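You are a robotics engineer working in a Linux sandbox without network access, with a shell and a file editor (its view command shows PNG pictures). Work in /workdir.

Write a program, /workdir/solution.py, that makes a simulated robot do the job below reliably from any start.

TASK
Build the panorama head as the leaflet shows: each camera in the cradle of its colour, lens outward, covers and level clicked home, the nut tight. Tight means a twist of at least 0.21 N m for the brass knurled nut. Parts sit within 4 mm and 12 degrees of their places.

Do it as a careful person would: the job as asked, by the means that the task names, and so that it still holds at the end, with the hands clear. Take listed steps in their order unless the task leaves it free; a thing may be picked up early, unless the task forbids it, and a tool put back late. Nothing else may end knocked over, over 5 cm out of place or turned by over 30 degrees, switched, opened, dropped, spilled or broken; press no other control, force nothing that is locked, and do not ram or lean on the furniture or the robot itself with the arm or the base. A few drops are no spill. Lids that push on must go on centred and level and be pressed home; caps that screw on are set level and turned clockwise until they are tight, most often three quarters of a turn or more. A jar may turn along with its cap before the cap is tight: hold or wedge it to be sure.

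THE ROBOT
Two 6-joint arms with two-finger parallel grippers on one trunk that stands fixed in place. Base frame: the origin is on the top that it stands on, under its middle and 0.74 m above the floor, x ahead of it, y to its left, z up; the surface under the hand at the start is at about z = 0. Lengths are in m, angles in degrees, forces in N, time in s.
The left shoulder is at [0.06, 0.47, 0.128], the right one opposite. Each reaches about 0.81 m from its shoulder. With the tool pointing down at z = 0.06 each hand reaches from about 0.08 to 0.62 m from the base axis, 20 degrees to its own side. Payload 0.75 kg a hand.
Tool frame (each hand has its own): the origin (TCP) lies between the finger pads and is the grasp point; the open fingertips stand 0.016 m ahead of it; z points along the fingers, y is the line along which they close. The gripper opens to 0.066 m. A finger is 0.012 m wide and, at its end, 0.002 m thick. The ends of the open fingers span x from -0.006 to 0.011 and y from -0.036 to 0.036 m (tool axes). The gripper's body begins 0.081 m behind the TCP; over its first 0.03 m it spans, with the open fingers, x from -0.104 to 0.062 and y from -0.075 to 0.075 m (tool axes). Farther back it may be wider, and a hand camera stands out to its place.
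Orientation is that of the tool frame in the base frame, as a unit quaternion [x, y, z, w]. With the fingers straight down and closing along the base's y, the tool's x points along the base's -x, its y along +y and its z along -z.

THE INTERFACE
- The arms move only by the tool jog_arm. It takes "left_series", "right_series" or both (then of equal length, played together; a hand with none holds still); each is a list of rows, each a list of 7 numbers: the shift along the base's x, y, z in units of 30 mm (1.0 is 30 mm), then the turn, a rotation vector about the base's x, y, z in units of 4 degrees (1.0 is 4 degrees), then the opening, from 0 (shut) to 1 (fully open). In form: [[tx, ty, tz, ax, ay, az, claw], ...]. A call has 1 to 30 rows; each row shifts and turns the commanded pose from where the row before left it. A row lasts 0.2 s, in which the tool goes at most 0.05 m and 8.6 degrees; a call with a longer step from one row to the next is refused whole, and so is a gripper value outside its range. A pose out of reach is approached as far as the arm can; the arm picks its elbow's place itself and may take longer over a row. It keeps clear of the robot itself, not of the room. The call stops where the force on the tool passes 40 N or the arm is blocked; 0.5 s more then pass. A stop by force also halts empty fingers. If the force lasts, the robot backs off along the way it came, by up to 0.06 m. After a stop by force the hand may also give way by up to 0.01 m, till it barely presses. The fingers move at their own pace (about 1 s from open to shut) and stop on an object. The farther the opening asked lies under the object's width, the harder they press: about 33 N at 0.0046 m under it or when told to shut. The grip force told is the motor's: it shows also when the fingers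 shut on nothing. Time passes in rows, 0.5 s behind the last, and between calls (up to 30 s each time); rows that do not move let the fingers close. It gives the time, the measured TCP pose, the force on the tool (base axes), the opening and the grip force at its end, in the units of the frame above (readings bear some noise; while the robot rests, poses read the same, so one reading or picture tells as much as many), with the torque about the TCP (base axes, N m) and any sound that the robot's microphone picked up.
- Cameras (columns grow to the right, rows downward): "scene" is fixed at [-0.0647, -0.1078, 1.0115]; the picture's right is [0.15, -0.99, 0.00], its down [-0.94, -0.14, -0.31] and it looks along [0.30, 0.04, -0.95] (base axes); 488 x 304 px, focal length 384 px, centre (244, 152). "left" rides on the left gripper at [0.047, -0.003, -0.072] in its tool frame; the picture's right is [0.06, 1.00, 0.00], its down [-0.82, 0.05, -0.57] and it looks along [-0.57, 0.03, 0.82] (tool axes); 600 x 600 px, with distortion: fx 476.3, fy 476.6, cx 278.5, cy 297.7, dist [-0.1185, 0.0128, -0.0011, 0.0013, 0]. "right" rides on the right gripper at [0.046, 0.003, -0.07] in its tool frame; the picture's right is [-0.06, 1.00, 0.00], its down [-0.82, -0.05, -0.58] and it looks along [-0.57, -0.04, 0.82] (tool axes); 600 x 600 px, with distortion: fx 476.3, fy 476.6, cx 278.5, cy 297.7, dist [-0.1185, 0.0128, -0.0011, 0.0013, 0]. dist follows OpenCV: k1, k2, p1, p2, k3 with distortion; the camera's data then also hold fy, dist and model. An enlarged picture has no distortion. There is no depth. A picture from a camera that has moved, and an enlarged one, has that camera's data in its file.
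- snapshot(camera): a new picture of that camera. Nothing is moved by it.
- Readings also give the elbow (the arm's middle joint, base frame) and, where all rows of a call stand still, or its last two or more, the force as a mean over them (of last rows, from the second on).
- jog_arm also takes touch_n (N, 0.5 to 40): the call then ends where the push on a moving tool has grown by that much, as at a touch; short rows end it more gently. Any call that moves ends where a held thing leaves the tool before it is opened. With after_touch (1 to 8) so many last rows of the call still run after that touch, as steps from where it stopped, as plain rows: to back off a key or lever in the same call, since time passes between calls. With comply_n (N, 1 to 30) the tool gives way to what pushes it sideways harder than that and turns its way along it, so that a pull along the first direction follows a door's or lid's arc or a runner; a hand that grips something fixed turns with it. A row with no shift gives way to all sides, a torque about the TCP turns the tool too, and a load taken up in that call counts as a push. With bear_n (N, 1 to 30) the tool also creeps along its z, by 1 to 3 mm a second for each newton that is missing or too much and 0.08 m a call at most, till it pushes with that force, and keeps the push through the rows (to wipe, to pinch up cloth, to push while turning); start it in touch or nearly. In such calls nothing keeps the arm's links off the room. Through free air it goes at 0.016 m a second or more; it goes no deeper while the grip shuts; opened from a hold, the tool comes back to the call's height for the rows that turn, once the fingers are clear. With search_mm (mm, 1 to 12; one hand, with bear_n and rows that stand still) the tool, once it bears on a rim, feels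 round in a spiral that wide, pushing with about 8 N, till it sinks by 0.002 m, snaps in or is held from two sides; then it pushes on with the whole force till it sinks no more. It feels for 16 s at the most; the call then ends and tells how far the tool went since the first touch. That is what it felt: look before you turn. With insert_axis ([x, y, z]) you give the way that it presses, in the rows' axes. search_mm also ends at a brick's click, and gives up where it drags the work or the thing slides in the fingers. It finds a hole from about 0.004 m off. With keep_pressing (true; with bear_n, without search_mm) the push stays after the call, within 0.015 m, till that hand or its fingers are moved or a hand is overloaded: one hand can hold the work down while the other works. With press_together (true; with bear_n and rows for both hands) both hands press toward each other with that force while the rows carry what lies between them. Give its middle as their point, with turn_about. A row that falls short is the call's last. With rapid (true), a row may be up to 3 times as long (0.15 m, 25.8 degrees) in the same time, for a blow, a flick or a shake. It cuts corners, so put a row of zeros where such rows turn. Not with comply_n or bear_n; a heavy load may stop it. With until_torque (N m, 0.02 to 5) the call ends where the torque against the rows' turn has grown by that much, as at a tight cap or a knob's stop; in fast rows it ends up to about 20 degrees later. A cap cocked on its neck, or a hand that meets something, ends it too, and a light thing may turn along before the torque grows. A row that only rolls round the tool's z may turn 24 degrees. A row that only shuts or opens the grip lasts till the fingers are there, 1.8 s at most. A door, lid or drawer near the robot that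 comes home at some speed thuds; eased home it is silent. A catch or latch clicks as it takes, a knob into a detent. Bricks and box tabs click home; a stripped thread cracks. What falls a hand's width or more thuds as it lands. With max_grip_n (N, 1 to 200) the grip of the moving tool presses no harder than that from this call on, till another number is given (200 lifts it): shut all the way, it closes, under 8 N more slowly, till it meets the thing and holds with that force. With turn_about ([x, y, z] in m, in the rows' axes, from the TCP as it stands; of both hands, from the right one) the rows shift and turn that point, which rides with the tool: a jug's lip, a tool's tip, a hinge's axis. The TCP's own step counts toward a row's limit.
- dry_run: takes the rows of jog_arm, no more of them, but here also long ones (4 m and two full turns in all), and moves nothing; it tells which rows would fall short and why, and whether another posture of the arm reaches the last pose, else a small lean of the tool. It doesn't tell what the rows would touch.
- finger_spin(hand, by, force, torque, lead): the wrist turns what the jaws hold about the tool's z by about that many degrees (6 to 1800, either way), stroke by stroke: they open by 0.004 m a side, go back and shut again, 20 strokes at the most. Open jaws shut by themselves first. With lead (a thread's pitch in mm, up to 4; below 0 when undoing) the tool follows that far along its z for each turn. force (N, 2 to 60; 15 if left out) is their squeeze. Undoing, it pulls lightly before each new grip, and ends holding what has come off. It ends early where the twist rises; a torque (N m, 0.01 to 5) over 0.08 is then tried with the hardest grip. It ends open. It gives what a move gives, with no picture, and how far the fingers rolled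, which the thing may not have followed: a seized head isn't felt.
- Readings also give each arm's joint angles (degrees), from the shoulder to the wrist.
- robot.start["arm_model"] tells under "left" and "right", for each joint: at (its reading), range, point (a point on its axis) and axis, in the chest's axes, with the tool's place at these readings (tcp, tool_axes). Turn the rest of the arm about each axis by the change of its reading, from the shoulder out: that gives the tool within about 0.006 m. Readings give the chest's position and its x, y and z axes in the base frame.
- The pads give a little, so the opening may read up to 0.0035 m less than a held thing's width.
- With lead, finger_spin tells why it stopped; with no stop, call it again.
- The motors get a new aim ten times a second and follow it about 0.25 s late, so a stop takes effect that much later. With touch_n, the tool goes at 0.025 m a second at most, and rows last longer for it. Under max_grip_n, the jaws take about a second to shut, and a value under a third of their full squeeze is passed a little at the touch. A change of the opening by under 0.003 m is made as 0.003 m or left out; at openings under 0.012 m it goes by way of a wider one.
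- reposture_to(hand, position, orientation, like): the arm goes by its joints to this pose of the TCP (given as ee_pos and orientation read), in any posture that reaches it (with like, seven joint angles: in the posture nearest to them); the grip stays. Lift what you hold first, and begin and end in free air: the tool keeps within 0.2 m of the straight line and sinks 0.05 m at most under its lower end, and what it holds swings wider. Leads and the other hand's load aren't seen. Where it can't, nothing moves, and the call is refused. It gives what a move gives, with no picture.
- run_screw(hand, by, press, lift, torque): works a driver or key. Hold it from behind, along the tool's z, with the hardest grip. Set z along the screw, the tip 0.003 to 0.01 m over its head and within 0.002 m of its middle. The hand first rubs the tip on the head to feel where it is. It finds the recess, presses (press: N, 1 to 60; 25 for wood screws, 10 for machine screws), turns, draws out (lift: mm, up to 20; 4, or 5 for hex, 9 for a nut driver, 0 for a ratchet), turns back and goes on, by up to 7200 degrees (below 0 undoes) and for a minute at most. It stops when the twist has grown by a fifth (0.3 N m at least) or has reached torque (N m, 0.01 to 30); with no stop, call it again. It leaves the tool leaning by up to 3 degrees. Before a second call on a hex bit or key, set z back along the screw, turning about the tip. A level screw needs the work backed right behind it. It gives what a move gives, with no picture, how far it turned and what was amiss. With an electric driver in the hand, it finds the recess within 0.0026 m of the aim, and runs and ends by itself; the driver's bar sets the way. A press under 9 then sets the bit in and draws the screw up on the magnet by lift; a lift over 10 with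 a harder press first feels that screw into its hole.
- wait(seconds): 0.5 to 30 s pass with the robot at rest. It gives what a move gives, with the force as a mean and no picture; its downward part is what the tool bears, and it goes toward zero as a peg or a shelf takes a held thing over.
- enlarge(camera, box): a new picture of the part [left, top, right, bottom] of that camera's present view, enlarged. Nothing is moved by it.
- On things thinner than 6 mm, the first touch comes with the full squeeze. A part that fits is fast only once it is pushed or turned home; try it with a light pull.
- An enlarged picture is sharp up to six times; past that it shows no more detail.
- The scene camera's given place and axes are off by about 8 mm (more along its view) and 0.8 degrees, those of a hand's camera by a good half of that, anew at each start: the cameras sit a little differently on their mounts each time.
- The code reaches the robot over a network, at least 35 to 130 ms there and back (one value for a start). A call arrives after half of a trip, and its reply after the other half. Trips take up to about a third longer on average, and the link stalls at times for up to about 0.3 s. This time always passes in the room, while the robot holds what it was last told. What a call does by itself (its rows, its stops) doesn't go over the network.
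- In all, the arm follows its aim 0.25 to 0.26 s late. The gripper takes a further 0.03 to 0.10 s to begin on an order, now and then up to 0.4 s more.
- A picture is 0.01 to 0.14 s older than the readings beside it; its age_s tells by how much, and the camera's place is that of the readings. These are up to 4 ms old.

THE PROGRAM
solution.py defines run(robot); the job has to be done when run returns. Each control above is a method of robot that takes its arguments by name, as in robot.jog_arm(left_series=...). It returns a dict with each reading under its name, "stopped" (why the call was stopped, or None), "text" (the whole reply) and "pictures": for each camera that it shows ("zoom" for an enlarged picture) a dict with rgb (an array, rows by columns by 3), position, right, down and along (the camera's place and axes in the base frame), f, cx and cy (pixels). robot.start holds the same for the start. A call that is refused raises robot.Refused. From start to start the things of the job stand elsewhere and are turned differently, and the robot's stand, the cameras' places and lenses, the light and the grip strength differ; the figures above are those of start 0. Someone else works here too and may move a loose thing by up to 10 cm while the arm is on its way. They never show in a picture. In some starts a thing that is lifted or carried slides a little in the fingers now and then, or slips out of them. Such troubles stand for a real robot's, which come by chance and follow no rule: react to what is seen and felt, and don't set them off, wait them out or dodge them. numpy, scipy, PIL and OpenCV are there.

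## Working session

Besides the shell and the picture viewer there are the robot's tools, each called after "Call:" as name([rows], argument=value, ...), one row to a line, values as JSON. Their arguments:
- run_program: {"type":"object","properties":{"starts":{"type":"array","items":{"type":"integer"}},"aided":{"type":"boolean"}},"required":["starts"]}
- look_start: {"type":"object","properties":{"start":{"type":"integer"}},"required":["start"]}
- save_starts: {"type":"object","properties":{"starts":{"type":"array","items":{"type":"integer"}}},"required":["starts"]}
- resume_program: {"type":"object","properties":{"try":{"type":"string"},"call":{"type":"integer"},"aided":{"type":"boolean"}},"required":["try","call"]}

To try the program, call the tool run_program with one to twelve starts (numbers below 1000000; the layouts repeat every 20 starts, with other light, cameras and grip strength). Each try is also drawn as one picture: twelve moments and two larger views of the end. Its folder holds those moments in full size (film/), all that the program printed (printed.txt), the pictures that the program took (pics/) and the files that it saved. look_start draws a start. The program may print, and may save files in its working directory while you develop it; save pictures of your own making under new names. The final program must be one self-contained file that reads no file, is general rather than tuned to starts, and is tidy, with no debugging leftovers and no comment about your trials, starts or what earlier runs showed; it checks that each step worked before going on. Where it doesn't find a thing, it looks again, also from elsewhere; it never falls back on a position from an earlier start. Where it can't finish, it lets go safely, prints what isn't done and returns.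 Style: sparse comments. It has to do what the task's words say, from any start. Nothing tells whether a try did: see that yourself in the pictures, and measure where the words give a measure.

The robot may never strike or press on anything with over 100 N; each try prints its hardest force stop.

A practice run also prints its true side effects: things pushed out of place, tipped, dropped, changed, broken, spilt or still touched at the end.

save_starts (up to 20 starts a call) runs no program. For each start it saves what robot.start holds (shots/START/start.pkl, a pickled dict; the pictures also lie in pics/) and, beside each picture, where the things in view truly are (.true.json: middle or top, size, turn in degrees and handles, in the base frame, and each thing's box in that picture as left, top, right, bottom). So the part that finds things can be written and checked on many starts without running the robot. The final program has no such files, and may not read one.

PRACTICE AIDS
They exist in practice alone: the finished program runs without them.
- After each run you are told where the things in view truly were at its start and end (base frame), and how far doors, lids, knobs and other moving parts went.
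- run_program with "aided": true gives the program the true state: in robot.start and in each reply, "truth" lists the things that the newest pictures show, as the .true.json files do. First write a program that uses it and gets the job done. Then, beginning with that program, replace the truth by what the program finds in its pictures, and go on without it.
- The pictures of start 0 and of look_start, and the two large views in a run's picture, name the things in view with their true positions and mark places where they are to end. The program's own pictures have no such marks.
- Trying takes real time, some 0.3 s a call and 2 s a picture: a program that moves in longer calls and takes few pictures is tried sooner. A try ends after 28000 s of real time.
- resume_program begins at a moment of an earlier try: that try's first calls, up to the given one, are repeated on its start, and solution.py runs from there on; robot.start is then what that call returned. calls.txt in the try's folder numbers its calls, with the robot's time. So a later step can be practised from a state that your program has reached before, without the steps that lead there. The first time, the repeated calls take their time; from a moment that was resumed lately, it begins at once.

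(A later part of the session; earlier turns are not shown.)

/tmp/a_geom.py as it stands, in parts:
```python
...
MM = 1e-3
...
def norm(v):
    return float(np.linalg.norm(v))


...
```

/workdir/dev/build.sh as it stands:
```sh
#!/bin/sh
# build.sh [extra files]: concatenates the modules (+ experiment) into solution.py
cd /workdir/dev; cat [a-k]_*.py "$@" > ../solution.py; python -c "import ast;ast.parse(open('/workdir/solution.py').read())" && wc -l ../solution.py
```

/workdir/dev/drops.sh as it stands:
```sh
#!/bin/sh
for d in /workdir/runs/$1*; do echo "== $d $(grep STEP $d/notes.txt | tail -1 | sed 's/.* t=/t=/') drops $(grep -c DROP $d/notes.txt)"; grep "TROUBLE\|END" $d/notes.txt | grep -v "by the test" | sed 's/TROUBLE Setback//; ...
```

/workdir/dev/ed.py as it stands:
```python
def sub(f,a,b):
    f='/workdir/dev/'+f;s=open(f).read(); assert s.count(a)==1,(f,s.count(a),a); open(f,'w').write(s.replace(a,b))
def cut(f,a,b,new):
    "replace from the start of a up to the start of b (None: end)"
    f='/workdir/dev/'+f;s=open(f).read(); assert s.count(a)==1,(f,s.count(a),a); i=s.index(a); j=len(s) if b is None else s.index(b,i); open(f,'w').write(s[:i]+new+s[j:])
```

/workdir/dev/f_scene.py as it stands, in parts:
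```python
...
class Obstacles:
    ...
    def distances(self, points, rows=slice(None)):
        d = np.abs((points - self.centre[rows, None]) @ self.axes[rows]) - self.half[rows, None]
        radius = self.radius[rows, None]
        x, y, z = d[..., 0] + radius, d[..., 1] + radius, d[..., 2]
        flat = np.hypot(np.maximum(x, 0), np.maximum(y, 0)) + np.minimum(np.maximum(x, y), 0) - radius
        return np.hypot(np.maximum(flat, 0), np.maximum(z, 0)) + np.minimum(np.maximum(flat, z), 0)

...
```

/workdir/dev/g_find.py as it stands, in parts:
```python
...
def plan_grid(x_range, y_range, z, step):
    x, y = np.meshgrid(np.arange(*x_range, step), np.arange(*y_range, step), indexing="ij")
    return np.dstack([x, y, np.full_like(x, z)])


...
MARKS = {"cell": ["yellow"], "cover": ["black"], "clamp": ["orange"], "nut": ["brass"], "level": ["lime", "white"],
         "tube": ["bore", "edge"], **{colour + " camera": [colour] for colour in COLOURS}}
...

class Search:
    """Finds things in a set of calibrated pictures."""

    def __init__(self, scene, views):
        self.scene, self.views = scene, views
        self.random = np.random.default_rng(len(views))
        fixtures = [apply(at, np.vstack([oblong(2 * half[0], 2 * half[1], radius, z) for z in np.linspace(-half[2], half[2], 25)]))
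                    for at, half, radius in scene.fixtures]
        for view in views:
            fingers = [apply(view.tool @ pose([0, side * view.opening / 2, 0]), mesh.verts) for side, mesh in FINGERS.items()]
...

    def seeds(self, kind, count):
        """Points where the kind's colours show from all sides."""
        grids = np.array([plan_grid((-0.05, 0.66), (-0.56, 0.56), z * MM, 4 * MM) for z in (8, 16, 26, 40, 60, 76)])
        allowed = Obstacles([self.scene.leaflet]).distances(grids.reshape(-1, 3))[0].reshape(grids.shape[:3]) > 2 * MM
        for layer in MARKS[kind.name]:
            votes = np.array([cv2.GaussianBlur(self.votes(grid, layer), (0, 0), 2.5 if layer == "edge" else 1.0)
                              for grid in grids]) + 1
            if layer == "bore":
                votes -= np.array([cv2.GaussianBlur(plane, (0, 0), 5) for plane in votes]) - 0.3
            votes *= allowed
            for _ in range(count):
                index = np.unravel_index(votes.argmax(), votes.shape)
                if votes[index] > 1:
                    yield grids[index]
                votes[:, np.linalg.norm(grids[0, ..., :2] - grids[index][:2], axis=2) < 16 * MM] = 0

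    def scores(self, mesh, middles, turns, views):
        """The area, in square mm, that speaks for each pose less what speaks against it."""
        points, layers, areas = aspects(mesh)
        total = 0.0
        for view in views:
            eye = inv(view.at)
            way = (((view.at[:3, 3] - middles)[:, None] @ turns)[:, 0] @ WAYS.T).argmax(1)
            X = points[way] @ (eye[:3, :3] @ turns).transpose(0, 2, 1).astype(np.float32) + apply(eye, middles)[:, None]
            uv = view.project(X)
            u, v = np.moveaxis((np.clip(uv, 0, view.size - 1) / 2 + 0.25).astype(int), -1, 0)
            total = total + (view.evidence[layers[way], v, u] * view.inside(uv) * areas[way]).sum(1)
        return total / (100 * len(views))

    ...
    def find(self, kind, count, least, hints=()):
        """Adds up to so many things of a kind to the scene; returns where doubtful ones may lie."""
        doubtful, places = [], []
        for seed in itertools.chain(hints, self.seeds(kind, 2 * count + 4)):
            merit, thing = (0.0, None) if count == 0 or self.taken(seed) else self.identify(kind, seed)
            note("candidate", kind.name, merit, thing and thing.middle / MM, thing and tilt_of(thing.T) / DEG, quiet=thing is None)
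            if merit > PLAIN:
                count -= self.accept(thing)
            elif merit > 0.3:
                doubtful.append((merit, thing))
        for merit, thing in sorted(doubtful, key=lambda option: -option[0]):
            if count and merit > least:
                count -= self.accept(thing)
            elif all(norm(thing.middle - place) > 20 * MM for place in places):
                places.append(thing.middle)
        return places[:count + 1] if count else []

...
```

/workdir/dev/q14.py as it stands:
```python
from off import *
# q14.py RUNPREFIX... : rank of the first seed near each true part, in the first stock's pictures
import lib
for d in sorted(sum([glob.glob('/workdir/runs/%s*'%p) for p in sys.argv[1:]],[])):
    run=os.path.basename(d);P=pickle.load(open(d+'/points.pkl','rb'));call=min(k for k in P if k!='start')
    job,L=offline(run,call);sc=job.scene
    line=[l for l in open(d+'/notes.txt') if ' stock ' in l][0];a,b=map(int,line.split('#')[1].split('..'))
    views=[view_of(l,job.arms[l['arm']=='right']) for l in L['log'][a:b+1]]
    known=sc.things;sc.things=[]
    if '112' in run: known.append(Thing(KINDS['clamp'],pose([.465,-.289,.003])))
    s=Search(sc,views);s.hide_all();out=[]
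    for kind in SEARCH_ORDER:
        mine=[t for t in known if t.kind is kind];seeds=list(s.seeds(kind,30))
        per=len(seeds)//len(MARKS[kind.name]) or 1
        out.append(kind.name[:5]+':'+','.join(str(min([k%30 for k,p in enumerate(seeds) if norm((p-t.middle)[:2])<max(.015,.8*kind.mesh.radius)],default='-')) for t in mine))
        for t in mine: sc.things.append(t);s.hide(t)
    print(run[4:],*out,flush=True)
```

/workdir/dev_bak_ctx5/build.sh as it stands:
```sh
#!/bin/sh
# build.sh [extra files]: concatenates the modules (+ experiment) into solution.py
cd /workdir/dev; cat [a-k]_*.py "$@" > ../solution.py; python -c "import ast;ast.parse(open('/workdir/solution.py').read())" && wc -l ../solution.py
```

```bash
cd /workdir/dev && cat > _a.py <<'EOF'
from ed import *
cut('g_find.py', '''    def seeds(self, kind, count):''', '''    def scores(self, mesh''', '''    def seeds(self, kind, count):
        """Points where the kind's colours show from all sides. Broad patches, as of a cloth, count for less."""
        def blurred(planes, width):
            return np.array([cv2.GaussianBlur(plane, (0, 0), width) for plane in planes])

        grids = np.array([plan_grid((-0.05, 0.66), (-0.56, 0.56), z * MM, 4 * MM) for z in (8, 16, 26, 40, 60, 76)])
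        allowed = Obstacles([self.scene.leaflet]).distances(grids.reshape(-1, 3))[0].reshape(grids.shape[:3]) > 2 * MM
        for layer in MARKS[kind.name]:
            votes = blurred([self.votes(grid, layer) for grid in grids], 2.5 if layer == "edge" else 1.0)
            if layer == "bore":
                votes -= blurred(votes, 5) + 0.7
            votes = np.maximum(votes, 0) * allowed
            votes *= 1 - 0.8 * blurred(np.sign(votes), 8)
            for _ in range(count):
                index = np.unravel_index(votes.argmax(), votes.shape)
                if votes[index] > 0:
                    yield grids[index]
                votes[:, np.linalg.norm(grids[0, ..., :2] - grids[index][:2], axis=2) < max(16 * MM, kind.mesh.radius / 2)] = 0

''')
sub('g_find.py', 'self.seeds(kind, 2 * count + 4)', 'self.seeds(kind, 2 * count + 6)')
EOF
python _a.py; python q14.py 034 030
```

```text
start24 blue :0 green:0 red c:0 clamp:2 cell:1,3,2 nut:0 cover:1,2,0 level:0 tube:0
start25 blue :0 green:0 red c:0 clamp:0 cell:1,2,3 nut:0 cover:0,1,4 level:0 tube:0
start26 blue :0 green:0 red c:0 clamp:0 cell:1,2,4 nut:0 cover:0,2,3 level:0 tube:0
start30 blue :0 green:0 red c:0 clamp:1 cell:1,2,4 nut:0 cover:0,2,3 level:0 tube:0
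start31 blue :0 green:0 red c:0 clamp:2 cell:0,2,3 nut:0 cover:4,1,0 level:0 tube:0
start47 blue :0 green:0 red c:0 clamp:2 cell:0,3,4 nut:0 cover:0,2,1 level:0 tube:0
start100 blue :0 green:0 red c:0 clamp:0 cell:0,4,3 nut:0 cover:0,1,3 level:0 tube:1
start101 blue :0 green:0 red c:0 clamp:2 cell:0,1,2 nut:0 cover:0,1,2 level:0 tube:0
start102 blue :0 green:0 red c:0 clamp:0 cell:3,1,4 nut:0 cover:0,2,4 level:0 tube:0
start103 blue :0 green:0 red c:0 clamp:1 cell:1,2,3 nut:0 cover:0,1,2 level:0 tube:0
start107 blue :0 green:0 red c:0 clamp:0 cell:1,5,3 nut:0 cover:0,3,2 level:0 tube:0
start111 blue :0 green:0 red c:0 clamp:1 cell:4,1,3 nut:0 cover:2,0,1 level:0 tube:0
start112 blue :0 green:0 red c:0 clamp:0 cell:0,2,3 nut:0 cover:0,1,3 level:0 tube:0
start114 blue :0 green:0 red c:0 clamp:0 cell:2,4,1 nut:0 cover:0,2,4 level:3 tube:0
```

```bash
cd /workdir/dev && cat > _a.py <<'EOF'
from ed import *
sub('g_find.py', '''            votes *= 1 - 0.8 * blurred(np.sign(votes), 8)
''', '''            for plane in votes:
                plane *= 1 - 0.6 * cv2.dilate(cv2.erode(np.sign(plane), disc(15)), disc(23))
''')
sub('g_find.py', '''class Search:
''', '''def disc(size):
    return cv2.getStructuringElement(cv2.MORPH_ELLIPSE, (size, size))


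class Search:
''')
EOF
python _a.py; python q14.py 034 030
```

```text
start24 blue :0 green:0 red c:0 clamp:0 cell:1,2,3 nut:0 cover:0,1,3 level:0 tube:0
start25 blue :0 green:0 red c:0 clamp:0 cell:1,2,3 nut:0 cover:0,1,3 level:0 tube:0
start26 blue :0 green:0 red c:0 clamp:0 cell:1,2,5 nut:0 cover:0,2,4 level:0 tube:0
start30 blue :0 green:0 red c:0 clamp:0 cell:0,2,4 nut:0 cover:0,2,3 level:0 tube:0
start31 blue :0 green:0 red c:0 clamp:1 cell:0,3,2 nut:0 cover:0,2,3 level:0 tube:0
start47 blue :0 green:0 red c:0 clamp:0 cell:0,3,4 nut:0 cover:0,1,2 level:0 tube:0
start100 blue :0 green:0 red c:0 clamp:0 cell:0,2,3 nut:0 cover:0,2,3 level:0 tube:1
start101 blue :0 green:0 red c:0 clamp:0 cell:0,1,2 nut:0 cover:0,1,2 level:0 tube:0
start102 blue :0 green:0 red c:0 clamp:0 cell:3,1,4 nut:0 cover:0,2,4 level:0 tube:0
start103 blue :0 green:0 red c:0 clamp:0 cell:1,2,4 nut:0 cover:0,1,3 level:0 tube:0
start107 blue :0 green:0 red c:0 clamp:0 cell:0,5,3 nut:0 cover:0,2,3 level:0 tube:0
start111 blue :0 green:0 red c:0 clamp:0 cell:1,2,3 nut:0 cover:0,2,3 level:0 tube:0
start112 blue :0 green:0 red c:0 clamp:1 cell:0,1,2 nut:0 cover:0,1,2 level:0 tube:0
start114 blue :0 green:0 red c:0 clamp:0 cell:2,5,1 nut:0 cover:0,2,4 level:10 tube:0
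```

```bash
cd /workdir/dev && sh build.sh x_common.py
```

```text
2631 ../solution.py
```

Call:
run_program(starts=[104,105,106,108,109,110,113,115,116,117,118,119], aided=true)

```text
start 104: the program ran to its end; ended at 1179 s after 621 calls; force stops 0; side effects: none; picture: runs/035_start104/film.png
truly, at the start (base frame, m): round steel head middle [0.278, 0.064, 0.052], turned 175.0 degrees; red mini camera middle [0.24, 0.337, 0.026], turned -87.0 degrees; yellow power cell middle [0.36, 0.249, 0.021], turned 121.0 degrees; green mini camera middle [0.298, 0.356, 0.026], turned 129.0 degrees; yellow power cell middle [0.3, 0.281, 0.021], turned -124.0 degrees; blue mini camera middle [0.377, 0.309, 0.026], turned -87.0 degrees; yellow power cell middle [0.435, 0.269, 0.021], turned 128.0 degrees; silver spacer tube middle [0.277, -0.331, 0.029], turned 171.0 degrees; orange three-armed clamp middle [0.384, -0.185, 0.013], turned -90.0 degrees; black cell cover middle [0.269, -0.163, 0.011], turned -120.0 degrees; black cell cover middle [0.244, -0.22, 0.011], turned -169.0 degrees; black cell cover middle [0.063, -0.189, 0.007], turned -120.0 degrees; brass knurled nut middle [0.293, -0.095, 0.012], turned -96.0 degrees; white bubble level middle [0.383, -0.303, 0.011], turned 11.0 degrees; green clamp parts tray middle [0.318, -0.185, 0.005], turned -90.0 degrees; green camera tray middle [0.321, 0.299, 0.007], turned -87.0 degrees
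truly, at the end (base frame, m): round steel head middle [0.276, 0.064, 0.052], turned 174.0 degrees; red mini camera middle [0.282, 0.119, 0.036], turned 174.0 degrees; yellow power cell middle [0.227, 0.043, 0.05], turned -67.0 degrees; green mini camera middle [0.225, 0.042, 0.036], turned -66.0 degrees; yellow power cell middle [0.282, 0.117, 0.05], turned 174.0 degrees; blue mini camera middle [0.32, 0.031, 0.036], turned 54.0 degrees; yellow power cell middle [0.318, 0.033, 0.05], turned 54.0 degrees; silver spacer tube middle [0.276, 0.065, 0.043], turned -113.0 degrees; orange three-armed clamp middle [0.265, 0.06, 0.081], turned -67.0 degrees; black cell cover middle [0.282, 0.116, 0.065], turned -6.0 degrees; black cell cover middle [0.228, 0.043, 0.065], turned 114.0 degrees; black cell cover middle [0.318, 0.033, 0.065], turned -126.0 degrees; brass knurled nut middle [0.276, 0.064, 0.098], turned 34.0 degrees; white bubble level middle [0.223, 0.103, 0.025], turned -9.0 degrees; teal t-shirt middle [0.307, -0.506, 0.032], its own corners (two of the hem, then the upper outer ends) [[0.293, -0.421, 0.002], [0.311, -0.498, 0.001], [0.209, -0.554, 0.001], [0.381, -0.449, 0.001]], the middle of its top edge [0.279, -0.596, 0.002], 21% lying open; towel middle [0.301, 0.565, 0.029], its own corners [[0.396, 0.522, 0.005], [0.363, 0.614, 0.001], [0.217, 0.573, 0.001], [0.258, 0.509, 0.001]], 29% lying open
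The panorama head is built.

start 105: the program ran to its end; ended at 1171 s after 654 calls; force stops 0; side effects: none; picture: runs/035_start105/film.png
truly, at the start (base frame, m): round steel head middle [0.328, -0.071, 0.052], turned 86.0 degrees; red mini camera middle [0.309, 0.258, 0.026], turned -119.0 degrees; yellow power cell middle [0.245, 0.318, 0.017], turned -47.0 degrees; green mini camera middle [0.394, 0.242, 0.026], turned 110.0 degrees; yellow power cell middle [0.41, 0.154, 0.021], turned -29.0 degrees; blue mini camera middle [0.449, 0.226, 0.026], turned -94.0 degrees; yellow power cell middle [0.281, 0.181, 0.021], turned -175.0 degrees; silver spacer tube middle [0.323, -0.235, 0.033], turned -68.0 degrees; orange three-armed clamp middle [0.434, -0.285, 0.013], turned -90.0 degrees; black cell cover middle [0.276, -0.219, 0.011], turned -90.0 degrees; black cell cover middle [0.153, -0.355, 0.007], turned 153.0 degrees; black cell cover middle [0.261, -0.305, 0.011], turned 143.0 degrees; brass knurled nut middle [0.514, -0.183, 0.01], turned 115.0 degrees; white bubble level middle [0.22, -0.218, 0.011], turned -47.0 degrees; green camera tray middle [0.365, 0.19, 0.007], turned -94.0 degrees; green clamp parts tray middle [0.368, -0.285, 0.005], turned -90.0 degrees
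truly, at the end (base frame, m): round steel head middle [0.331, -0.078, 0.052], turned 81.0 degrees; red mini camera middle [0.385, -0.087, 0.036], turned 81.0 degrees; yellow power cell middle [0.382, -0.086, 0.05], turned -100.0 degrees; green mini camera middle [0.31, -0.026, 0.036], turned -159.0 degrees; yellow power cell middle [0.311, -0.029, 0.05], turned 21.0 degrees; blue mini camera middle [0.296, -0.121, 0.036], turned -39.0 degrees; yellow power cell middle [0.297, -0.119, 0.05], turned 142.0 degrees; silver spacer tube middle [0.33, -0.077, 0.043], turned -64.0 degrees; orange three-armed clamp middle [0.323, -0.088, 0.081], turned -39.0 degrees; black cell cover middle [0.298, -0.119, 0.065], turned -39.0 degrees; black cell cover middle [0.382, -0.087, 0.065], turned 81.0 degrees; black cell cover middle [0.311, -0.029, 0.065], turned -159.0 degrees; brass knurled nut middle [0.331, -0.078, 0.098], turned 137.0 degrees; white bubble level middle [0.372, -0.027, 0.025], turned -31.0 degrees; towel middle [0.351, 0.465, 0.029], its own corners [[0.446, 0.422, 0.005], [0.413, 0.515, 0.001], [0.267, 0.473, 0.001], [0.308, 0.409, 0.001]], 29% lying open; green clamp parts tray middle [0.368, -0.285, 0.005], turned -90.0 degrees
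The panorama head is built.

start 106: the program ran to its end; ended at 1057 s after 578 calls; force stops 0; side effects: none; picture: runs/035_start106/film.png
truly, at the start (base frame, m): round steel head middle [0.362, -0.007, 0.052], turned -163.0 degrees; red mini camera middle [0.306, 0.271, 0.026], turned -155.0 degrees; yellow power cell middle [0.324, 0.165, 0.021], turned -175.0 degrees; green mini camera middle [0.367, 0.278, 0.026], turned -88.0 degrees; yellow power cell middle [0.249, 0.272, 0.021], turned 106.0 degrees; blue mini camera middle [0.47, 0.252, 0.026], turned 54.0 degrees; yellow power cell middle [0.25, 0.22, 0.021], turned -96.0 degrees; silver spacer tube middle [0.327, -0.201, 0.033], turned 129.0 degrees; orange three-armed clamp middle [0.43, -0.228, 0.013], turned 0.0 degrees; black cell cover middle [0.282, -0.15, 0.011], turned 22.0 degrees; black cell cover middle [0.269, -0.276, 0.011], turned 113.0 degrees; black cell cover middle [0.166, -0.311, 0.007], turned -13.0 degrees; brass knurled nut middle [0.353, -0.327, 0.013], turned -76.0 degrees; white bubble level middle [0.4, -0.148, 0.015], turned -25.0 degrees; green camera tray middle [0.367, 0.236, 0.007], turned -88.0 degrees; green clamp parts tray middle [0.368, -0.235, 0.005], turned -90.0 degrees
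truly, at the end (base frame, m): round steel head middle [0.362, -0.007, 0.052], turned -163.0 degrees; red mini camera middle [0.346, 0.046, 0.036], turned -163.0 degrees; yellow power cell middle [0.413, -0.018, 0.05], turned 77.0 degrees; green mini camera middle [0.324, -0.046, 0.036], turned -43.0 degrees; blue mini camera middle [0.415, -0.019, 0.036], turned 77.0 degrees; silver spacer tube middle [0.361, -0.007, 0.043], turned 141.0 degrees; orange three-armed clamp middle [0.354, -0.015, 0.081], turned -43.0 degrees; black cell cover middle [0.347, 0.043, 0.065], turned 18.0 degrees; black cell cover middle [0.326, -0.044, 0.065], turned 137.0 degrees; black cell cover middle [0.412, -0.018, 0.065], turned 77.0 degrees; brass knurled nut middle [0.362, -0.007, 0.098], turned -143.0 degrees; white bubble level middle [0.298, 0.008, 0.025], turned 43.0 degrees; towel middle [0.351, 0.515, 0.029], its own corners [[0.446, 0.472, 0.005], [0.413, 0.564, 0.001], [0.267, 0.523, 0.001], [0.308, 0.459, 0.001]], 29% lying open; teal t-shirt middle [0.357, -0.556, 0.032], its own corners (two of the hem, then the upper outer ends) [[0.343, -0.471, 0.002], [0.361, -0.548, 0.001], [0.259, -0.604, 0.001], [0.431, -0.499, 0.001]], the middle of its top edge [0.329, -0.646, 0.002], 21% lying open; green clamp parts tray middle [0.368, -0.235, 0.005], turned -90.0 degrees; green camera tray middle [0.367, 0.236, 0.007], turned -88.0 degrees
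The panorama head is built.

start 108: the program ran to its end; ended at 1149 s after 642 calls; force stops 0; side effects: none; picture: runs/035_start108/film.png
truly, at the start (base frame, m): round steel head middle [0.411, -0.006, 0.052], turned 86.0 degrees; red mini camera middle [0.291, 0.262, 0.026], turned 127.0 degrees; green mini camera middle [0.39, 0.292, 0.026], turned 92.0 degrees; yellow power cell middle [0.448, 0.116, 0.017], turned 179.0 degrees; blue mini camera middle [0.471, 0.246, 0.026], turned 119.0 degrees; yellow power cell middle [0.397, 0.222, 0.021], turned -61.0 degrees; silver spacer tube middle [0.333, -0.155, 0.033], turned 12.0 degrees; orange three-armed clamp middle [0.453, -0.251, 0.013], turned 155.0 degrees; black cell cover middle [0.276, -0.169, 0.011], turned -90.0 degrees; black cell cover middle [0.143, -0.2, 0.007], turned -14.0 degrees; black cell cover middle [0.168, -0.303, 0.007], turned 137.0 degrees; brass knurled nut middle [0.317, -0.319, 0.012], turned 57.0 degrees; white bubble level middle [0.348, -0.249, 0.015], turned 43.0 degrees; green camera tray middle [0.368, 0.235, 0.007], turned -90.0 degrees; green clamp parts tray middle [0.368, -0.235, 0.005], turned -90.0 degrees; panorama head leaflet middle [0.647, 0.056, 0.133], turned -90.0 degrees
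truly, at the end (base frame, m): round steel head middle [0.369, -0.027, 0.052], turned 68.0 degrees; red mini camera middle [0.42, -0.047, 0.036], turned 68.0 degrees; green mini camera middle [0.362, 0.027, 0.036], turned -172.0 degrees; yellow power cell middle [0.362, 0.024, 0.05], turned -171.0 degrees; blue mini camera middle [0.325, -0.06, 0.036], turned -52.0 degrees; yellow power cell middle [0.327, -0.059, 0.05], turned -52.0 degrees; silver spacer tube middle [0.368, -0.026, 0.043], turned 18.0 degrees; orange three-armed clamp middle [0.367, -0.015, 0.081], turned -173.0 degrees; black cell cover middle [0.417, -0.046, 0.065], turned 68.0 degrees; black cell cover middle [0.327, -0.058, 0.065], turned -52.0 degrees; black cell cover middle [0.362, 0.024, 0.065], turned 8.0 degrees; brass knurled nut middle [0.369, -0.027, 0.098], turned 170.0 degrees; white bubble level middle [0.421, 0.014, 0.025], turned 25.0 degrees; towel middle [0.351, 0.515, 0.029], its own corners [[0.446, 0.472, 0.005], [0.413, 0.564, 0.001], [0.267, 0.523, 0.001], [0.308, 0.459, 0.001]], 29% lying open; teal t-shirt middle [0.357, -0.556, 0.032], its own corners (two of the hem, then the upper outer ends) [[0.343, -0.471, 0.002], [0.361, -0.548, 0.001], [0.259, -0.604, 0.001], [0.431, -0.499, 0.001]], the middle of its top edge [0.329, -0.646, 0.002], 21% lying open; green clamp parts tray middle [0.368, -0.235, 0.005], turned -90.0 degrees
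The panorama head is built.

start 109: the program ran to its end; ended at 1170 s after 651 calls; force stops 0; side effects: none; picture: runs/035_start109/film.png
truly, at the start (base frame, m): round steel head middle [0.368, 0.0, 0.052], turned -90.0 degrees; red mini camera middle [0.265, 0.27, 0.026], turned -66.0 degrees; yellow power cell middle [0.37, 0.226, 0.021], turned -150.0 degrees; green mini camera middle [0.388, 0.301, 0.026], turned -103.0 degrees; yellow power cell middle [0.31, 0.116, 0.017], turned 174.0 degrees; blue mini camera middle [0.457, 0.316, 0.026], turned 172.0 degrees; yellow power cell middle [0.512, 0.249, 0.017], turned 75.0 degrees; silver spacer tube middle [0.302, -0.265, 0.033], turned 0.0 degrees; orange three-armed clamp middle [0.36, -0.164, 0.013], turned 86.0 degrees; black cell cover middle [0.4, -0.285, 0.011], turned -14.0 degrees; black cell cover middle [0.192, -0.316, 0.007], turned 57.0 degrees; black cell cover middle [0.214, -0.225, 0.007], turned -16.0 degrees; brass knurled nut middle [0.223, -0.166, 0.008], turned -23.0 degrees; white bubble level middle [0.347, -0.282, 0.015], turned 72.0 degrees; green camera tray middle [0.361, 0.243, 0.007], turned -89.0 degrees; green clamp parts tray middle [0.368, -0.235, 0.005], turned 0.0 degrees
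truly, at the end (base frame, m): round steel head middle [0.348, -0.002, 0.052], turned -84.0 degrees; red mini camera middle [0.292, -0.007, 0.036], turned -84.0 degrees; yellow power cell middle [0.368, 0.046, 0.05], turned 156.0 degrees; green mini camera middle [0.38, -0.046, 0.036], turned 36.0 degrees; yellow power cell middle [0.295, -0.007, 0.05], turned -84.0 degrees; blue mini camera middle [0.37, 0.049, 0.036], turned 156.0 degrees; yellow power cell middle [0.378, -0.043, 0.05], turned 36.0 degrees; silver spacer tube middle [0.347, -0.003, 0.043], turned -42.0 degrees; orange three-armed clamp middle [0.355, -0.011, 0.081], turned 36.0 degrees; black cell cover middle [0.369, 0.046, 0.065], turned -23.0 degrees; black cell cover middle [0.295, -0.007, 0.065], turned 96.0 degrees; black cell cover middle [0.378, -0.043, 0.065], turned 36.0 degrees; brass knurled nut middle [0.348, -0.002, 0.098], turned 85.0 degrees; white bubble level middle [0.321, -0.062, 0.025], turned 98.0 degrees; towel middle [0.351, 0.515, 0.029], its own corners [[0.446, 0.472, 0.005], [0.413, 0.564, 0.001], [0.267, 0.523, 0.001], [0.308, 0.459, 0.001]], 29% lying open; teal t-shirt middle [0.357, -0.556, 0.032], its own corners (two of the hem, then the upper outer ends) [[0.343, -0.471, 0.002], [0.361, -0.548, 0.001], [0.259, -0.604, 0.001], [0.431, -0.499, 0.001]], the middle of its top edge [0.329, -0.646, 0.002], 21% lying open
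The panorama head is built.

start 110: the program ran to its end; ended at 998 s after 547 calls; force stops 0; side effects: none; picture: runs/035_start110/film.png
truly, at the start (base frame, m): round steel head middle [0.29, -0.001, 0.052], turned 89.0 degrees; red mini camera middle [0.241, 0.3, 0.026], turned -58.0 degrees; yellow power cell middle [0.365, 0.183, 0.021], turned 179.0 degrees; green mini camera middle [0.347, 0.325, 0.026], turned -166.0 degrees; yellow power cell middle [0.209, 0.191, 0.021], turned 81.0 degrees; blue mini camera middle [0.417, 0.268, 0.026], turned -93.0 degrees; yellow power cell middle [0.318, 0.268, 0.021], turned 36.0 degrees; silver spacer tube middle [0.269, -0.181, 0.033], turned 21.0 degrees; orange three-armed clamp middle [0.384, -0.235, 0.013], turned -90.0 degrees; black cell cover middle [0.226, -0.169, 0.011], turned -90.0 degrees; black cell cover middle [0.159, -0.274, 0.007], turned 75.0 degrees; black cell cover middle [0.226, -0.301, 0.011], turned -90.0 degrees; brass knurled nut middle [0.298, -0.279, 0.012], turned 93.0 degrees; white bubble level middle [0.288, -0.235, 0.015], turned -90.0 degrees; green clamp parts tray middle [0.318, -0.235, 0.005], turned -90.0 degrees; green camera tray middle [0.327, 0.247, 0.007], turned -92.0 degrees
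truly, at the end (base frame, m): round steel head middle [0.29, -0.001, 0.052], turned 89.0 degrees; red mini camera middle [0.345, -0.002, 0.036], turned 89.0 degrees; yellow power cell middle [0.265, 0.044, 0.05], turned -150.0 degrees; green mini camera middle [0.263, 0.047, 0.036], turned -151.0 degrees; blue mini camera middle [0.262, -0.049, 0.036], turned -31.0 degrees; yellow power cell middle [0.263, -0.046, 0.05], turned 149.0 degrees; silver spacer tube middle [0.29, 0.0, 0.043], turned -28.0 degrees; orange three-armed clamp middle [0.284, -0.011, 0.081], turned -31.0 degrees; black cell cover middle [0.264, 0.044, 0.065], turned 29.0 degrees; black cell cover middle [0.263, -0.046, 0.065], turned 149.0 degrees; black cell cover middle [0.342, -0.002, 0.065], turned -91.0 degrees; brass knurled nut middle [0.29, -0.001, 0.098], turned -101.0 degrees; white bubble level middle [0.324, 0.055, 0.025], turned -9.0 degrees; towel middle [0.301, 0.515, 0.029], its own corners [[0.396, 0.472, 0.005], [0.363, 0.564, 0.001], [0.217, 0.523, 0.001], [0.258, 0.459, 0.001]], 29% lying open; teal t-shirt middle [0.307, -0.556, 0.032], its own corners (two of the hem, then the upper outer ends) [[0.293, -0.471, 0.002], [0.311, -0.548, 0.001], [0.209, -0.604, 0.001], [0.381, -0.499, 0.001]], the middle of its top edge [0.279, -0.646, 0.002], 21% lying open; green clamp parts tray middle [0.318, -0.235, 0.005], turned -90.0 degrees
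The panorama head is built.

start 113: the program ran to its end; ended at 1158 s after 642 calls; force stops 0; side effects: none; picture: runs/035_start113/film.png
truly, at the start (base frame, m): round steel head middle [0.367, -0.028, 0.052], turned -94.0 degrees; red mini camera middle [0.208, 0.224, 0.026], turned -136.0 degrees; yellow power cell middle [0.282, 0.279, 0.021], turned -81.0 degrees; green mini camera middle [0.315, 0.19, 0.026], turned -36.0 degrees; yellow power cell middle [0.464, 0.201, 0.017], turned -87.0 degrees; blue mini camera middle [0.39, 0.238, 0.026], turned -91.0 degrees; yellow power cell middle [0.39, 0.138, 0.023], turned -91.0 degrees; silver spacer tube middle [0.288, -0.219, 0.033], turned -90.0 degrees; orange three-armed clamp middle [0.384, -0.285, 0.013], turned -90.0 degrees; black cell cover middle [0.244, -0.205, 0.011], turned -96.0 degrees; black cell cover middle [0.135, -0.298, 0.007], turned 30.0 degrees; black cell cover middle [0.021, -0.291, 0.007], turned -53.0 degrees; white bubble level middle [0.288, -0.285, 0.015], turned -90.0 degrees; green camera tray middle [0.308, 0.198, 0.007], turned -91.0 degrees; green clamp parts tray middle [0.318, -0.285, 0.005], turned -90.0 degrees; panorama head leaflet middle [0.581, -0.079, 0.133], turned -92.0 degrees
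truly, at the end (base frame, m): round steel head middle [0.367, -0.028, 0.052], turned -94.0 degrees; red mini camera middle [0.311, -0.023, 0.036], turned -94.0 degrees; yellow power cell middle [0.389, -0.074, 0.05], turned 27.0 degrees; green mini camera middle [0.39, -0.077, 0.036], turned 26.0 degrees; yellow power cell middle [0.314, -0.024, 0.05], turned 87.0 degrees; blue mini camera middle [0.397, 0.017, 0.036], turned 146.0 degrees; yellow power cell middle [0.396, 0.015, 0.05], turned -34.0 degrees; silver spacer tube middle [0.367, -0.029, 0.043], turned -67.0 degrees; orange three-armed clamp middle [0.372, -0.039, 0.081], turned 26.0 degrees; black cell cover middle [0.314, -0.024, 0.065], turned -94.0 degrees; black cell cover middle [0.389, -0.075, 0.065], turned 26.0 degrees; black cell cover middle [0.396, 0.015, 0.065], turned 147.0 degrees; brass knurled nut middle [0.367, -0.028, 0.098], turned 35.0 degrees; white bubble level middle [0.33, -0.083, 0.025], turned -148.0 degrees; towel middle [0.301, 0.465, 0.029], its own corners [[0.396, 0.422, 0.005], [0.363, 0.514, 0.001], [0.217, 0.473, 0.001], [0.258, 0.409, 0.001]], 29% lying open; green clamp parts tray middle [0.318, -0.285, 0.005], turned -90.0 degrees
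The panorama head is built.

start 115: the program ran to its end; ended at 1096 s after 612 calls; force stops 0; side effects: none; picture: runs/035_start115/film.png
truly, at the start (base frame, m): round steel head middle [0.318, 0.05, 0.052], turned -90.0 degrees; red mini camera middle [0.219, 0.302, 0.026], turned 136.0 degrees; yellow power cell middle [0.287, 0.265, 0.021], turned 60.0 degrees; green mini camera middle [0.319, 0.327, 0.026], turned -90.0 degrees; yellow power cell middle [0.437, 0.167, 0.017], turned 148.0 degrees; blue mini camera middle [0.42, 0.292, 0.026], turned 174.0 degrees; yellow power cell middle [0.378, 0.201, 0.021], turned 106.0 degrees; silver spacer tube middle [0.313, -0.122, 0.033], turned -94.0 degrees; orange three-armed clamp middle [0.404, -0.194, 0.013], turned -94.0 degrees; black cell cover middle [0.251, -0.118, 0.011], turned -94.0 degrees; black cell cover middle [0.13, -0.19, 0.007], turned -17.0 degrees; black cell cover middle [0.152, -0.252, 0.007], turned -4.0 degrees; brass knurled nut middle [0.304, -0.253, 0.012], turned -94.0 degrees; white bubble level middle [0.319, -0.172, 0.015], turned -69.0 degrees; green clamp parts tray middle [0.338, -0.19, 0.005], turned -94.0 degrees; green camera tray middle [0.318, 0.285, 0.007], turned -90.0 degrees
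truly, at the end (base frame, m): round steel head middle [0.318, 0.05, 0.052], turned -90.0 degrees; red mini camera middle [0.262, 0.049, 0.036], turned -90.0 degrees; yellow power cell middle [0.343, 0.096, 0.05], turned -30.0 degrees; green mini camera middle [0.345, 0.002, 0.036], turned 30.0 degrees; yellow power cell middle [0.265, 0.05, 0.05], turned -90.0 degrees; blue mini camera middle [0.345, 0.099, 0.036], turned 150.0 degrees; yellow power cell middle [0.344, 0.004, 0.05], turned 30.0 degrees; silver spacer tube middle [0.318, 0.049, 0.043], turned -94.0 degrees; orange three-armed clamp middle [0.306, 0.05, 0.081], turned -90.0 degrees; black cell cover middle [0.344, 0.096, 0.065], turned 150.0 degrees; black cell cover middle [0.265, 0.049, 0.065], turned 90.0 degrees; black cell cover middle [0.344, 0.004, 0.065], turned 27.0 degrees; brass knurled nut middle [0.318, 0.05, 0.098], turned 33.0 degrees; white bubble level middle [0.285, -0.007, 0.025], turned -76.0 degrees; teal t-shirt middle [0.308, -0.506, 0.032], its own corners (two of the hem, then the upper outer ends) [[0.293, -0.42, 0.002], [0.311, -0.498, 0.001], [0.209, -0.554, 0.001], [0.381, -0.449, 0.001]], the middle of its top edge [0.28, -0.596, 0.002], 21% lying open; towel middle [0.301, 0.565, 0.029], its own corners [[0.396, 0.522, 0.005], [0.362, 0.615, 0.001], [0.217, 0.573, 0.001], [0.258, 0.509, 0.001]], 29% lying open
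The panorama head is built.

start 116: the program ran to its end; ended at 1219 s after 683 calls; force stops 2, the hardest at 71 N; side effects: none; picture: runs/035_start116/film.png
truly, at the start (base frame, m): round steel head middle [0.281, -0.039, 0.052], turned 178.0 degrees; red mini camera middle [0.239, 0.246, 0.026], turned -98.0 degrees; yellow power cell middle [0.252, 0.149, 0.021], turned 101.0 degrees; green mini camera middle [0.323, 0.252, 0.026], turned 44.0 degrees; yellow power cell middle [0.31, 0.182, 0.021], turned 9.0 degrees; blue mini camera middle [0.392, 0.188, 0.026], turned 91.0 degrees; yellow power cell middle [0.351, 0.142, 0.021], turned 172.0 degrees; silver spacer tube middle [0.288, -0.219, 0.033], turned -90.0 degrees; orange three-armed clamp middle [0.384, -0.285, 0.013], turned -90.0 degrees; black cell cover middle [0.239, -0.223, 0.011], turned 120.0 degrees; black cell cover middle [0.133, -0.252, 0.007], turned 79.0 degrees; black cell cover middle [0.161, -0.337, 0.007], turned -85.0 degrees; brass knurled nut middle [0.28, -0.311, 0.012], turned -91.0 degrees; white bubble level middle [0.356, -0.37, 0.015], turned 173.0 degrees; green camera tray middle [0.311, 0.193, 0.007], turned -98.0 degrees; green clamp parts tray middle [0.318, -0.285, 0.005], turned -90.0 degrees
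truly, at the end (base frame, m): round steel head middle [0.281, -0.039, 0.052], turned 178.0 degrees; red mini camera middle [0.283, 0.015, 0.036], turned 179.0 degrees; green mini camera middle [0.233, -0.065, 0.036], turned -62.0 degrees; yellow power cell middle [0.326, -0.067, 0.05], turned -122.0 degrees; blue mini camera middle [0.328, -0.067, 0.036], turned 58.0 degrees; yellow power cell middle [0.236, -0.064, 0.05], turned -62.0 degrees; silver spacer tube middle [0.282, -0.04, 0.043], turned -31.0 degrees; orange three-armed clamp middle [0.271, -0.045, 0.081], turned -61.0 degrees; black cell cover middle [0.326, -0.066, 0.065], turned 59.0 degrees; black cell cover middle [0.236, -0.064, 0.065], turned 119.0 degrees; black cell cover middle [0.283, 0.012, 0.065], turned -1.0 degrees; brass knurled nut middle [0.281, -0.039, 0.098], turned 133.0 degrees; white bubble level middle [0.225, -0.004, 0.025], turned -99.0 degrees; green clamp parts tray middle [0.318, -0.285, 0.005], turned -90.0 degrees; teal t-shirt middle [0.307, -0.606, 0.032], its own corners (two of the hem, then the upper outer ends) [[0.293, -0.521, 0.002], [0.311, -0.598, 0.001], [0.209, -0.654, 0.001], [0.381, -0.549, 0.001]], the middle of its top edge [0.279, -0.696, 0.002], 21% lying open; green camera tray middle [0.311, 0.193, 0.007], turned -98.0 degrees
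The panorama head is built.

start 117: the program ran to its end; ended at 2095 s after 1174 calls; force stops 10, the hardest at 48 N; side effects: pn cover2 is still touched; picture: runs/035_start117/film.png
truly, at the start (base frame, m): round steel head middle [0.344, -0.009, 0.052], turned 173.0 degrees; red mini camera middle [0.287, 0.263, 0.026], turned -102.0 degrees; yellow power cell middle [0.258, 0.187, 0.021], turned 114.0 degrees; green mini camera middle [0.382, 0.297, 0.026], turned 114.0 degrees; yellow power cell middle [0.372, 0.177, 0.023], turned -90.0 degrees; blue mini camera middle [0.446, 0.26, 0.026], turned -70.0 degrees; yellow power cell middle [0.421, 0.352, 0.017], turned -5.0 degrees; silver spacer tube middle [0.333, -0.309, 0.033], turned 106.0 degrees; orange three-armed clamp middle [0.434, -0.235, 0.013], turned -90.0 degrees; black cell cover middle [0.313, -0.189, 0.011], turned 105.0 degrees; black cell cover middle [0.149, -0.21, 0.007], turned 64.0 degrees; black cell cover middle [0.15, -0.322, 0.007], turned 57.0 degrees; brass knurled nut middle [0.449, -0.352, 0.01], turned -135.0 degrees; white bubble level middle [0.484, -0.151, 0.015], turned -16.0 degrees; green camera tray middle [0.368, 0.235, 0.007], turned -90.0 degrees; green clamp parts tray middle [0.368, -0.235, 0.005], turned -90.0 degrees
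truly, at the end (base frame, m): round steel head middle [0.344, -0.009, 0.052], turned 173.0 degrees; red mini camera middle [0.139, 0.097, 0.022], turned -57.0 degrees; yellow power cell middle [0.384, -0.041, 0.05], turned -128.0 degrees; green mini camera middle [0.293, -0.031, 0.036], turned -67.0 degrees; yellow power cell middle [0.296, -0.03, 0.05], turned -66.0 degrees; blue mini camera middle [0.387, -0.042, 0.036], turned 53.0 degrees; yellow power cell middle [0.141, 0.099, 0.036], turned 123.0 degrees; silver spacer tube middle [0.345, -0.01, 0.043], turned 148.0 degrees; orange three-armed clamp middle [0.434, -0.235, 0.013], turned -90.0 degrees; black cell cover middle [0.385, -0.041, 0.065], turned 53.0 degrees; black cell cover middle [0.139, 0.069, 0.055], turned 2.0 degrees; brass knurled nut middle [0.449, -0.352, 0.01], turned -135.0 degrees; towel middle [0.351, 0.515, 0.029], its own corners [[0.446, 0.472, 0.005], [0.413, 0.564, 0.001], [0.267, 0.523, 0.001], [0.308, 0.459, 0.001]], 29% lying open; green camera tray middle [0.368, 0.235, 0.007], turned -90.0 degrees; green clamp parts tray middle [0.368, -0.235, 0.005], turned -90.0 degrees
Not done: the red camera's cover, the clamp, the nut, tightening the nut

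start 118: the program ran to its end; ended at 2116 s after 1277 calls; force stops 0; side effects: none; picture: runs/035_start118/film.png
truly, at the start (base frame, m): round steel head middle [0.368, 0.0, 0.052], turned -90.0 degrees; red mini camera middle [0.27, 0.293, 0.026], turned -118.0 degrees; yellow power cell middle [0.305, 0.217, 0.021], turned -10.0 degrees; green mini camera middle [0.45, 0.287, 0.026], turned -82.0 degrees; yellow power cell middle [0.421, 0.202, 0.021], turned 20.0 degrees; blue mini camera middle [0.537, 0.132, 0.022], turned 88.0 degrees; yellow power cell middle [0.251, 0.174, 0.021], turned -137.0 degrees; silver spacer tube middle [0.338, -0.169, 0.033], turned -90.0 degrees; orange three-armed clamp middle [0.434, -0.235, 0.013], turned -90.0 degrees; black cell cover middle [0.324, -0.244, 0.011], turned 35.0 degrees; black cell cover middle [0.263, -0.308, 0.011], turned -173.0 degrees; black cell cover middle [0.21, -0.246, 0.007], turned -116.0 degrees; brass knurled nut middle [0.448, -0.118, 0.01], turned 71.0 degrees; white bubble level middle [0.408, -0.321, 0.015], turned 147.0 degrees; green clamp parts tray middle [0.368, -0.235, 0.005], turned -90.0 degrees; green camera tray middle [0.368, 0.235, 0.007], turned -90.0 degrees
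truly, at the end (base frame, m): round steel head middle [0.341, -0.005, 0.052], turned -84.0 degrees; red mini camera middle [0.27, 0.293, 0.026], turned -118.0 degrees; yellow power cell middle [0.305, 0.217, 0.021], turned -10.0 degrees; green mini camera middle [0.45, 0.287, 0.026], turned -82.0 degrees; yellow power cell middle [0.421, 0.202, 0.021], turned 20.0 degrees; blue mini camera middle [0.537, 0.132, 0.022], turned 88.0 degrees; yellow power cell middle [0.251, 0.174, 0.021], turned -137.0 degrees; silver spacer tube middle [0.338, -0.169, 0.033], turned -90.0 degrees; orange three-armed clamp middle [0.434, -0.235, 0.013], turned -90.0 degrees; black cell cover middle [0.324, -0.244, 0.011], turned 35.0 degrees; black cell cover middle [0.263, -0.308, 0.011], turned -173.0 degrees; black cell cover middle [0.21, -0.246, 0.007], turned -116.0 degrees; brass knurled nut middle [0.448, -0.118, 0.01], turned 71.0 degrees; white bubble level middle [0.408, -0.321, 0.015], turned 147.0 degrees; towel middle [0.351, 0.515, 0.029], its own corners [[0.446, 0.472, 0.005], [0.413, 0.565, 0.001], [0.267, 0.523, 0.001], [0.308, 0.459, 0.001]], 29% lying open; green camera tray middle [0.368, 0.235, 0.007], turned -90.0 degrees
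Not done: the spacer tube, the level, the blue camera, the green camera, the red camera, the blue camera's cell, the green camera's cell, the red camera's cell, the blue camera's cover, the green camera's cover, the red camera's cover, the clamp, the nut, tightening the nut

start 119: the program ran to its end; ended at 1145 s after 631 calls; force stops 0; side effects: none; picture: runs/035_start119/film.png
truly, at the start (base frame, m): round steel head middle [0.368, 0.05, 0.052], turned -90.0 degrees; red mini camera middle [0.27, 0.31, 0.026], turned -75.0 degrees; yellow power cell middle [0.229, 0.293, 0.021], turned 120.0 degrees; green mini camera middle [0.339, 0.325, 0.026], turned 67.0 degrees; yellow power cell middle [0.41, 0.368, 0.021], turned 17.0 degrees; blue mini camera middle [0.429, 0.313, 0.026], turned 68.0 degrees; yellow power cell middle [0.256, 0.222, 0.021], turned 67.0 degrees; silver spacer tube middle [0.517, -0.153, 0.029], turned -164.0 degrees; orange three-armed clamp middle [0.434, -0.185, 0.013], turned -90.0 degrees; black cell cover middle [0.517, -0.214, 0.007], turned -96.0 degrees; black cell cover middle [0.252, -0.139, 0.011], turned -76.0 degrees; black cell cover middle [0.212, -0.298, 0.007], turned 3.0 degrees; brass knurled nut middle [0.352, -0.302, 0.01], turned 40.0 degrees; white bubble level middle [0.414, -0.272, 0.015], turned 94.0 degrees; green clamp parts tray middle [0.368, -0.185, 0.005], turned -90.0 degrees; green camera tray middle [0.357, 0.29, 0.007], turned -75.0 degrees
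truly, at the end (base frame, m): round steel head middle [0.368, 0.05, 0.052], turned -90.0 degrees; red mini camera middle [0.312, 0.049, 0.036], turned -90.0 degrees; yellow power cell middle [0.316, 0.05, 0.05], turned 90.0 degrees; green mini camera middle [0.396, 0.003, 0.036], turned 30.0 degrees; yellow power cell middle [0.396, 0.095, 0.05], turned -30.0 degrees; blue mini camera middle [0.396, 0.098, 0.036], turned 150.0 degrees; yellow power cell middle [0.395, 0.005, 0.05], turned 29.0 degrees; silver spacer tube middle [0.368, 0.051, 0.043], turned -114.0 degrees; orange three-armed clamp middle [0.356, 0.05, 0.081], turned -90.0 degrees; black cell cover middle [0.395, 0.095, 0.065], turned -30.0 degrees; black cell cover middle [0.315, 0.049, 0.065], turned 89.0 degrees; black cell cover middle [0.394, 0.006, 0.065], turned 30.0 degrees; brass knurled nut middle [0.368, 0.05, 0.098], turned -161.0 degrees; white bubble level middle [0.335, -0.007, 0.025], turned 100.0 degrees; teal t-shirt middle [0.357, -0.506, 0.032], its own corners (two of the hem, then the upper outer ends) [[0.343, -0.421, 0.002], [0.361, -0.498, 0.001], [0.259, -0.554, 0.001], [0.431, -0.449, 0.001]], the middle of its top edge [0.329, -0.596, 0.002], 21% lying open; towel middle [0.351, 0.565, 0.029], its own corners [[0.446, 0.522, 0.005], [0.413, 0.614, 0.001], [0.267, 0.573, 0.001], [0.308, 0.509, 0.001]], 29% lying open
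The panorama head is built.
```

```bash
cd /workdir/dev; sh drops.sh 035_start116 8 150; sh drops.sh 035_start117 30 110;  sh drops.sh 035_start118 10 110; grep -n "stopped" ../runs/035_start116/notes.txt | cut -c1-220
```

```text
== /workdir/runs/035_start116 t=1048 cpu=67 drops 0
 380 ('fingers met something')
 401 ('right arm was stopped: stopped in row 2 (right hand): force on tool passed its limit at 71 N (readings are from after stop); commanded pose is 
 445 ('fingers met something')
 466 ('right arm was stopped: stopped in row 2 (right hand): force on tool passed its limit at 41 N (readings are from after stop); commanded pose is 
 683 END 
== /workdir/runs/035_start117 t=1973 cpu=86 drops 0
 392 ('right arm was stopped: stopped in row 3 (right hand): force on tool passed its limit at 40 N (readings 
 470 ('it did not click')
 566 ('left arm was stopped: stopped in row 4 (left hand): force on tool passed its limit at 40 N (readings ar
 641 ('it did not click')
 672 ('it does not go in')
 694 ('a pose is out of reach')
 736 ('it did not click')
 960 ('it does not go in')
 966 ('head is not where it was')
1002 ('right arm was stopped: stopped in row 9 (right hand): force on tool passed its limit at 46 N (readings 
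1041 ('right arm was stopped: stopped in row 9 (right hand): force on tool passed its limit at 43 N (readings 
1079 ('right arm was stopped: stopped in row 10 (right hand): force on tool passed its limit at 43 N (readings
1115 ('right arm was stopped: stopped in row 12 (right hand): force on tool passed its limit at 40 N (readings
1152 ('right arm was stopped: stopped in row 11 (right hand): force on tool passed its limit at 43 N (readings
1174 END red camera's cover clamp nut tightening nut
== /workdir/runs/035_start118 t=1965 cpu=280 drops 0
 153 ('it is no longer where it was')
 231 ('it was not found')
1277 END spacer tube level blue camera green camera red camera blue camera's cell green camera's cell red came
301: 401   ~ stopped in row 2 (right hand): the force on the tool passed its limit at 71 N (the readings are from after the stop); the commanded pose is now the measured one
302: 401 TROUBLE Setback('the right arm was stopped: stopped in row 2 (right hand): the force on the tool passed its limit at 71 N (the readings are from after the stop); the commanded pose is now the measured one')
328: 466   ~ stopped in row 2 (right hand): the force on the tool passed its limit at 41 N (the readings are from after the stop); the commanded pose is now the measured one
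329: 466 TROUBLE Setback('the right arm was stopped: stopped in row 2 (right hand): the force on the tool passed its limit at 41 N (the readings are from after the stop); the commanded pose is now the measured one')
436: 659   ~ stopped in row 7 (right hand): the torque grew by the amount asked; the commanded pose is now the measured one
```

```bash
cd /workdir/dev && grep "tube\|stock\|post" ../runs/035_start118/notes.txt | cut -c1-130 | head -50
```

```text
  65 stock 26 0.60 #0..25
  65 twins tube lead 0.00 1.07/0.68 0.93/0.69
  65 candidate tube 0.61 [ 337.5 -168.4   32.5] 0.73
  65 candidate tube -45.4mm [  79.  -383.1   14. ] 90.00
  65 candidate tube -63.2mm [  27.3 -386.2   14. ] 90.00
  65 twins tube lead 0.00 0.27/0.38 0.28/0.39
  65 candidate tube 0.26 [ 98.6 392.3  14.1] 89.92
  65 candidate tube -62.2mm [329.7 453.9  27.4] 28.03
  65 candidate tube -0.13 [ 292.5 -498.9   14.4] 91.57
  65 candidate tube -106.6mm [556.3  27.   13.5] 90.23
  65 candidate tube 1.2mm [341.2 453.8  26.4] 28.83
  65 candidate tube -0.13 [556.1  58.9  28.9] 93.1mm
  65 candidate tube -0.30 [ 563.6 -161.8   29. ] 32.3mm
  65 candidate tube -0.25 [557.1  59.8  29. ] 0.0mm
  65 candidate tube -0.28 [ 558.6 -180.7   16.2] 91.45
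  65 candidate tube -0.22 [556.2  60.8  29. ] 0.0mm
  65 candidate tube -0.14 [243.3 516.3  26.8] 127.28
  65 candidate tube -0.19 [ 552.4 -170.5   29.8] 118.46
  65 candidate tube -0.14 [244.8 516.7  29.2] 126.99
  94 close-ups tube [ 337.5 -168.4   32.5] #34..37
  94 twins tube lead 0.00 1.45/0.89 1.30/0.88
  94 candidate tube 0.84 [ 337.8 -168.    32. ] 107.5mm
  94 stock taken True level
  94 STEP the spacer tube 1 t=260 cpu=61
 106 stock 5 0.60 #38..42
 106 shows tube 0.66 [ 0.8 -0.2  0.2  0.2 -1.2 -0. ]
 106 stock taken True level
 127 stock 11 0.55 #38..48
 127 shows tube 0.69 [ 0.3 -0.  -0.  -0.1 -0.3 -0. ]
 127 stock taken True
 133 post 13.0mm [-40.   0.   0.] [ 0.2  1.  -3.4  0.8  0.2 -0.3]
 149 PLAN the spacer tube right 0.34 True False 7.44 28.0mm
 153 twins tube lead 0.28 0.28/0.00 -0.15/0.00
 153 inspect #51 tube found 0.00/0 [0. 0. 0. 0. 0. 0.]
 153 STEP the spacer tube 2 t=378 cpu=70
 168 stock 4 0.60 #52..55
 168 stock taken True tube
 188 stock 10 0.55 #52..61
 188 stock taken True tube
 231 stock 22 0.47 #52..73
 231 shows tube 0.27 [-0.9 -0.7 -0.2 -2.7 -0.8 -0. ]
 231 candidate tube 95.6mm [335.9 450.   30.2] 37.67
 231 candidate tube -0.17 [338.3 446.8  29. ] 0.0mm
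 231 candidate tube 0.22 [ 97.4 390.5  14. ] 90.00
 231 candidate tube -19.8mm [336.7 450.8  27.2] 149.66
 231 candidate tube -41.3mm [550.5  60.4  14. ] 90.00
 231 candidate tube -51.4mm [562.1  22.1  29.6] 0.75
 231 candidate tube -23.3mm [555.   75.9  29. ] 38.1mm
 231 candidate tube -0.17 [324.4 428.2  29. ] 0.0mm
 231 candidate tube -0.32 [236.3 521.   29. ] 0.0mm
```

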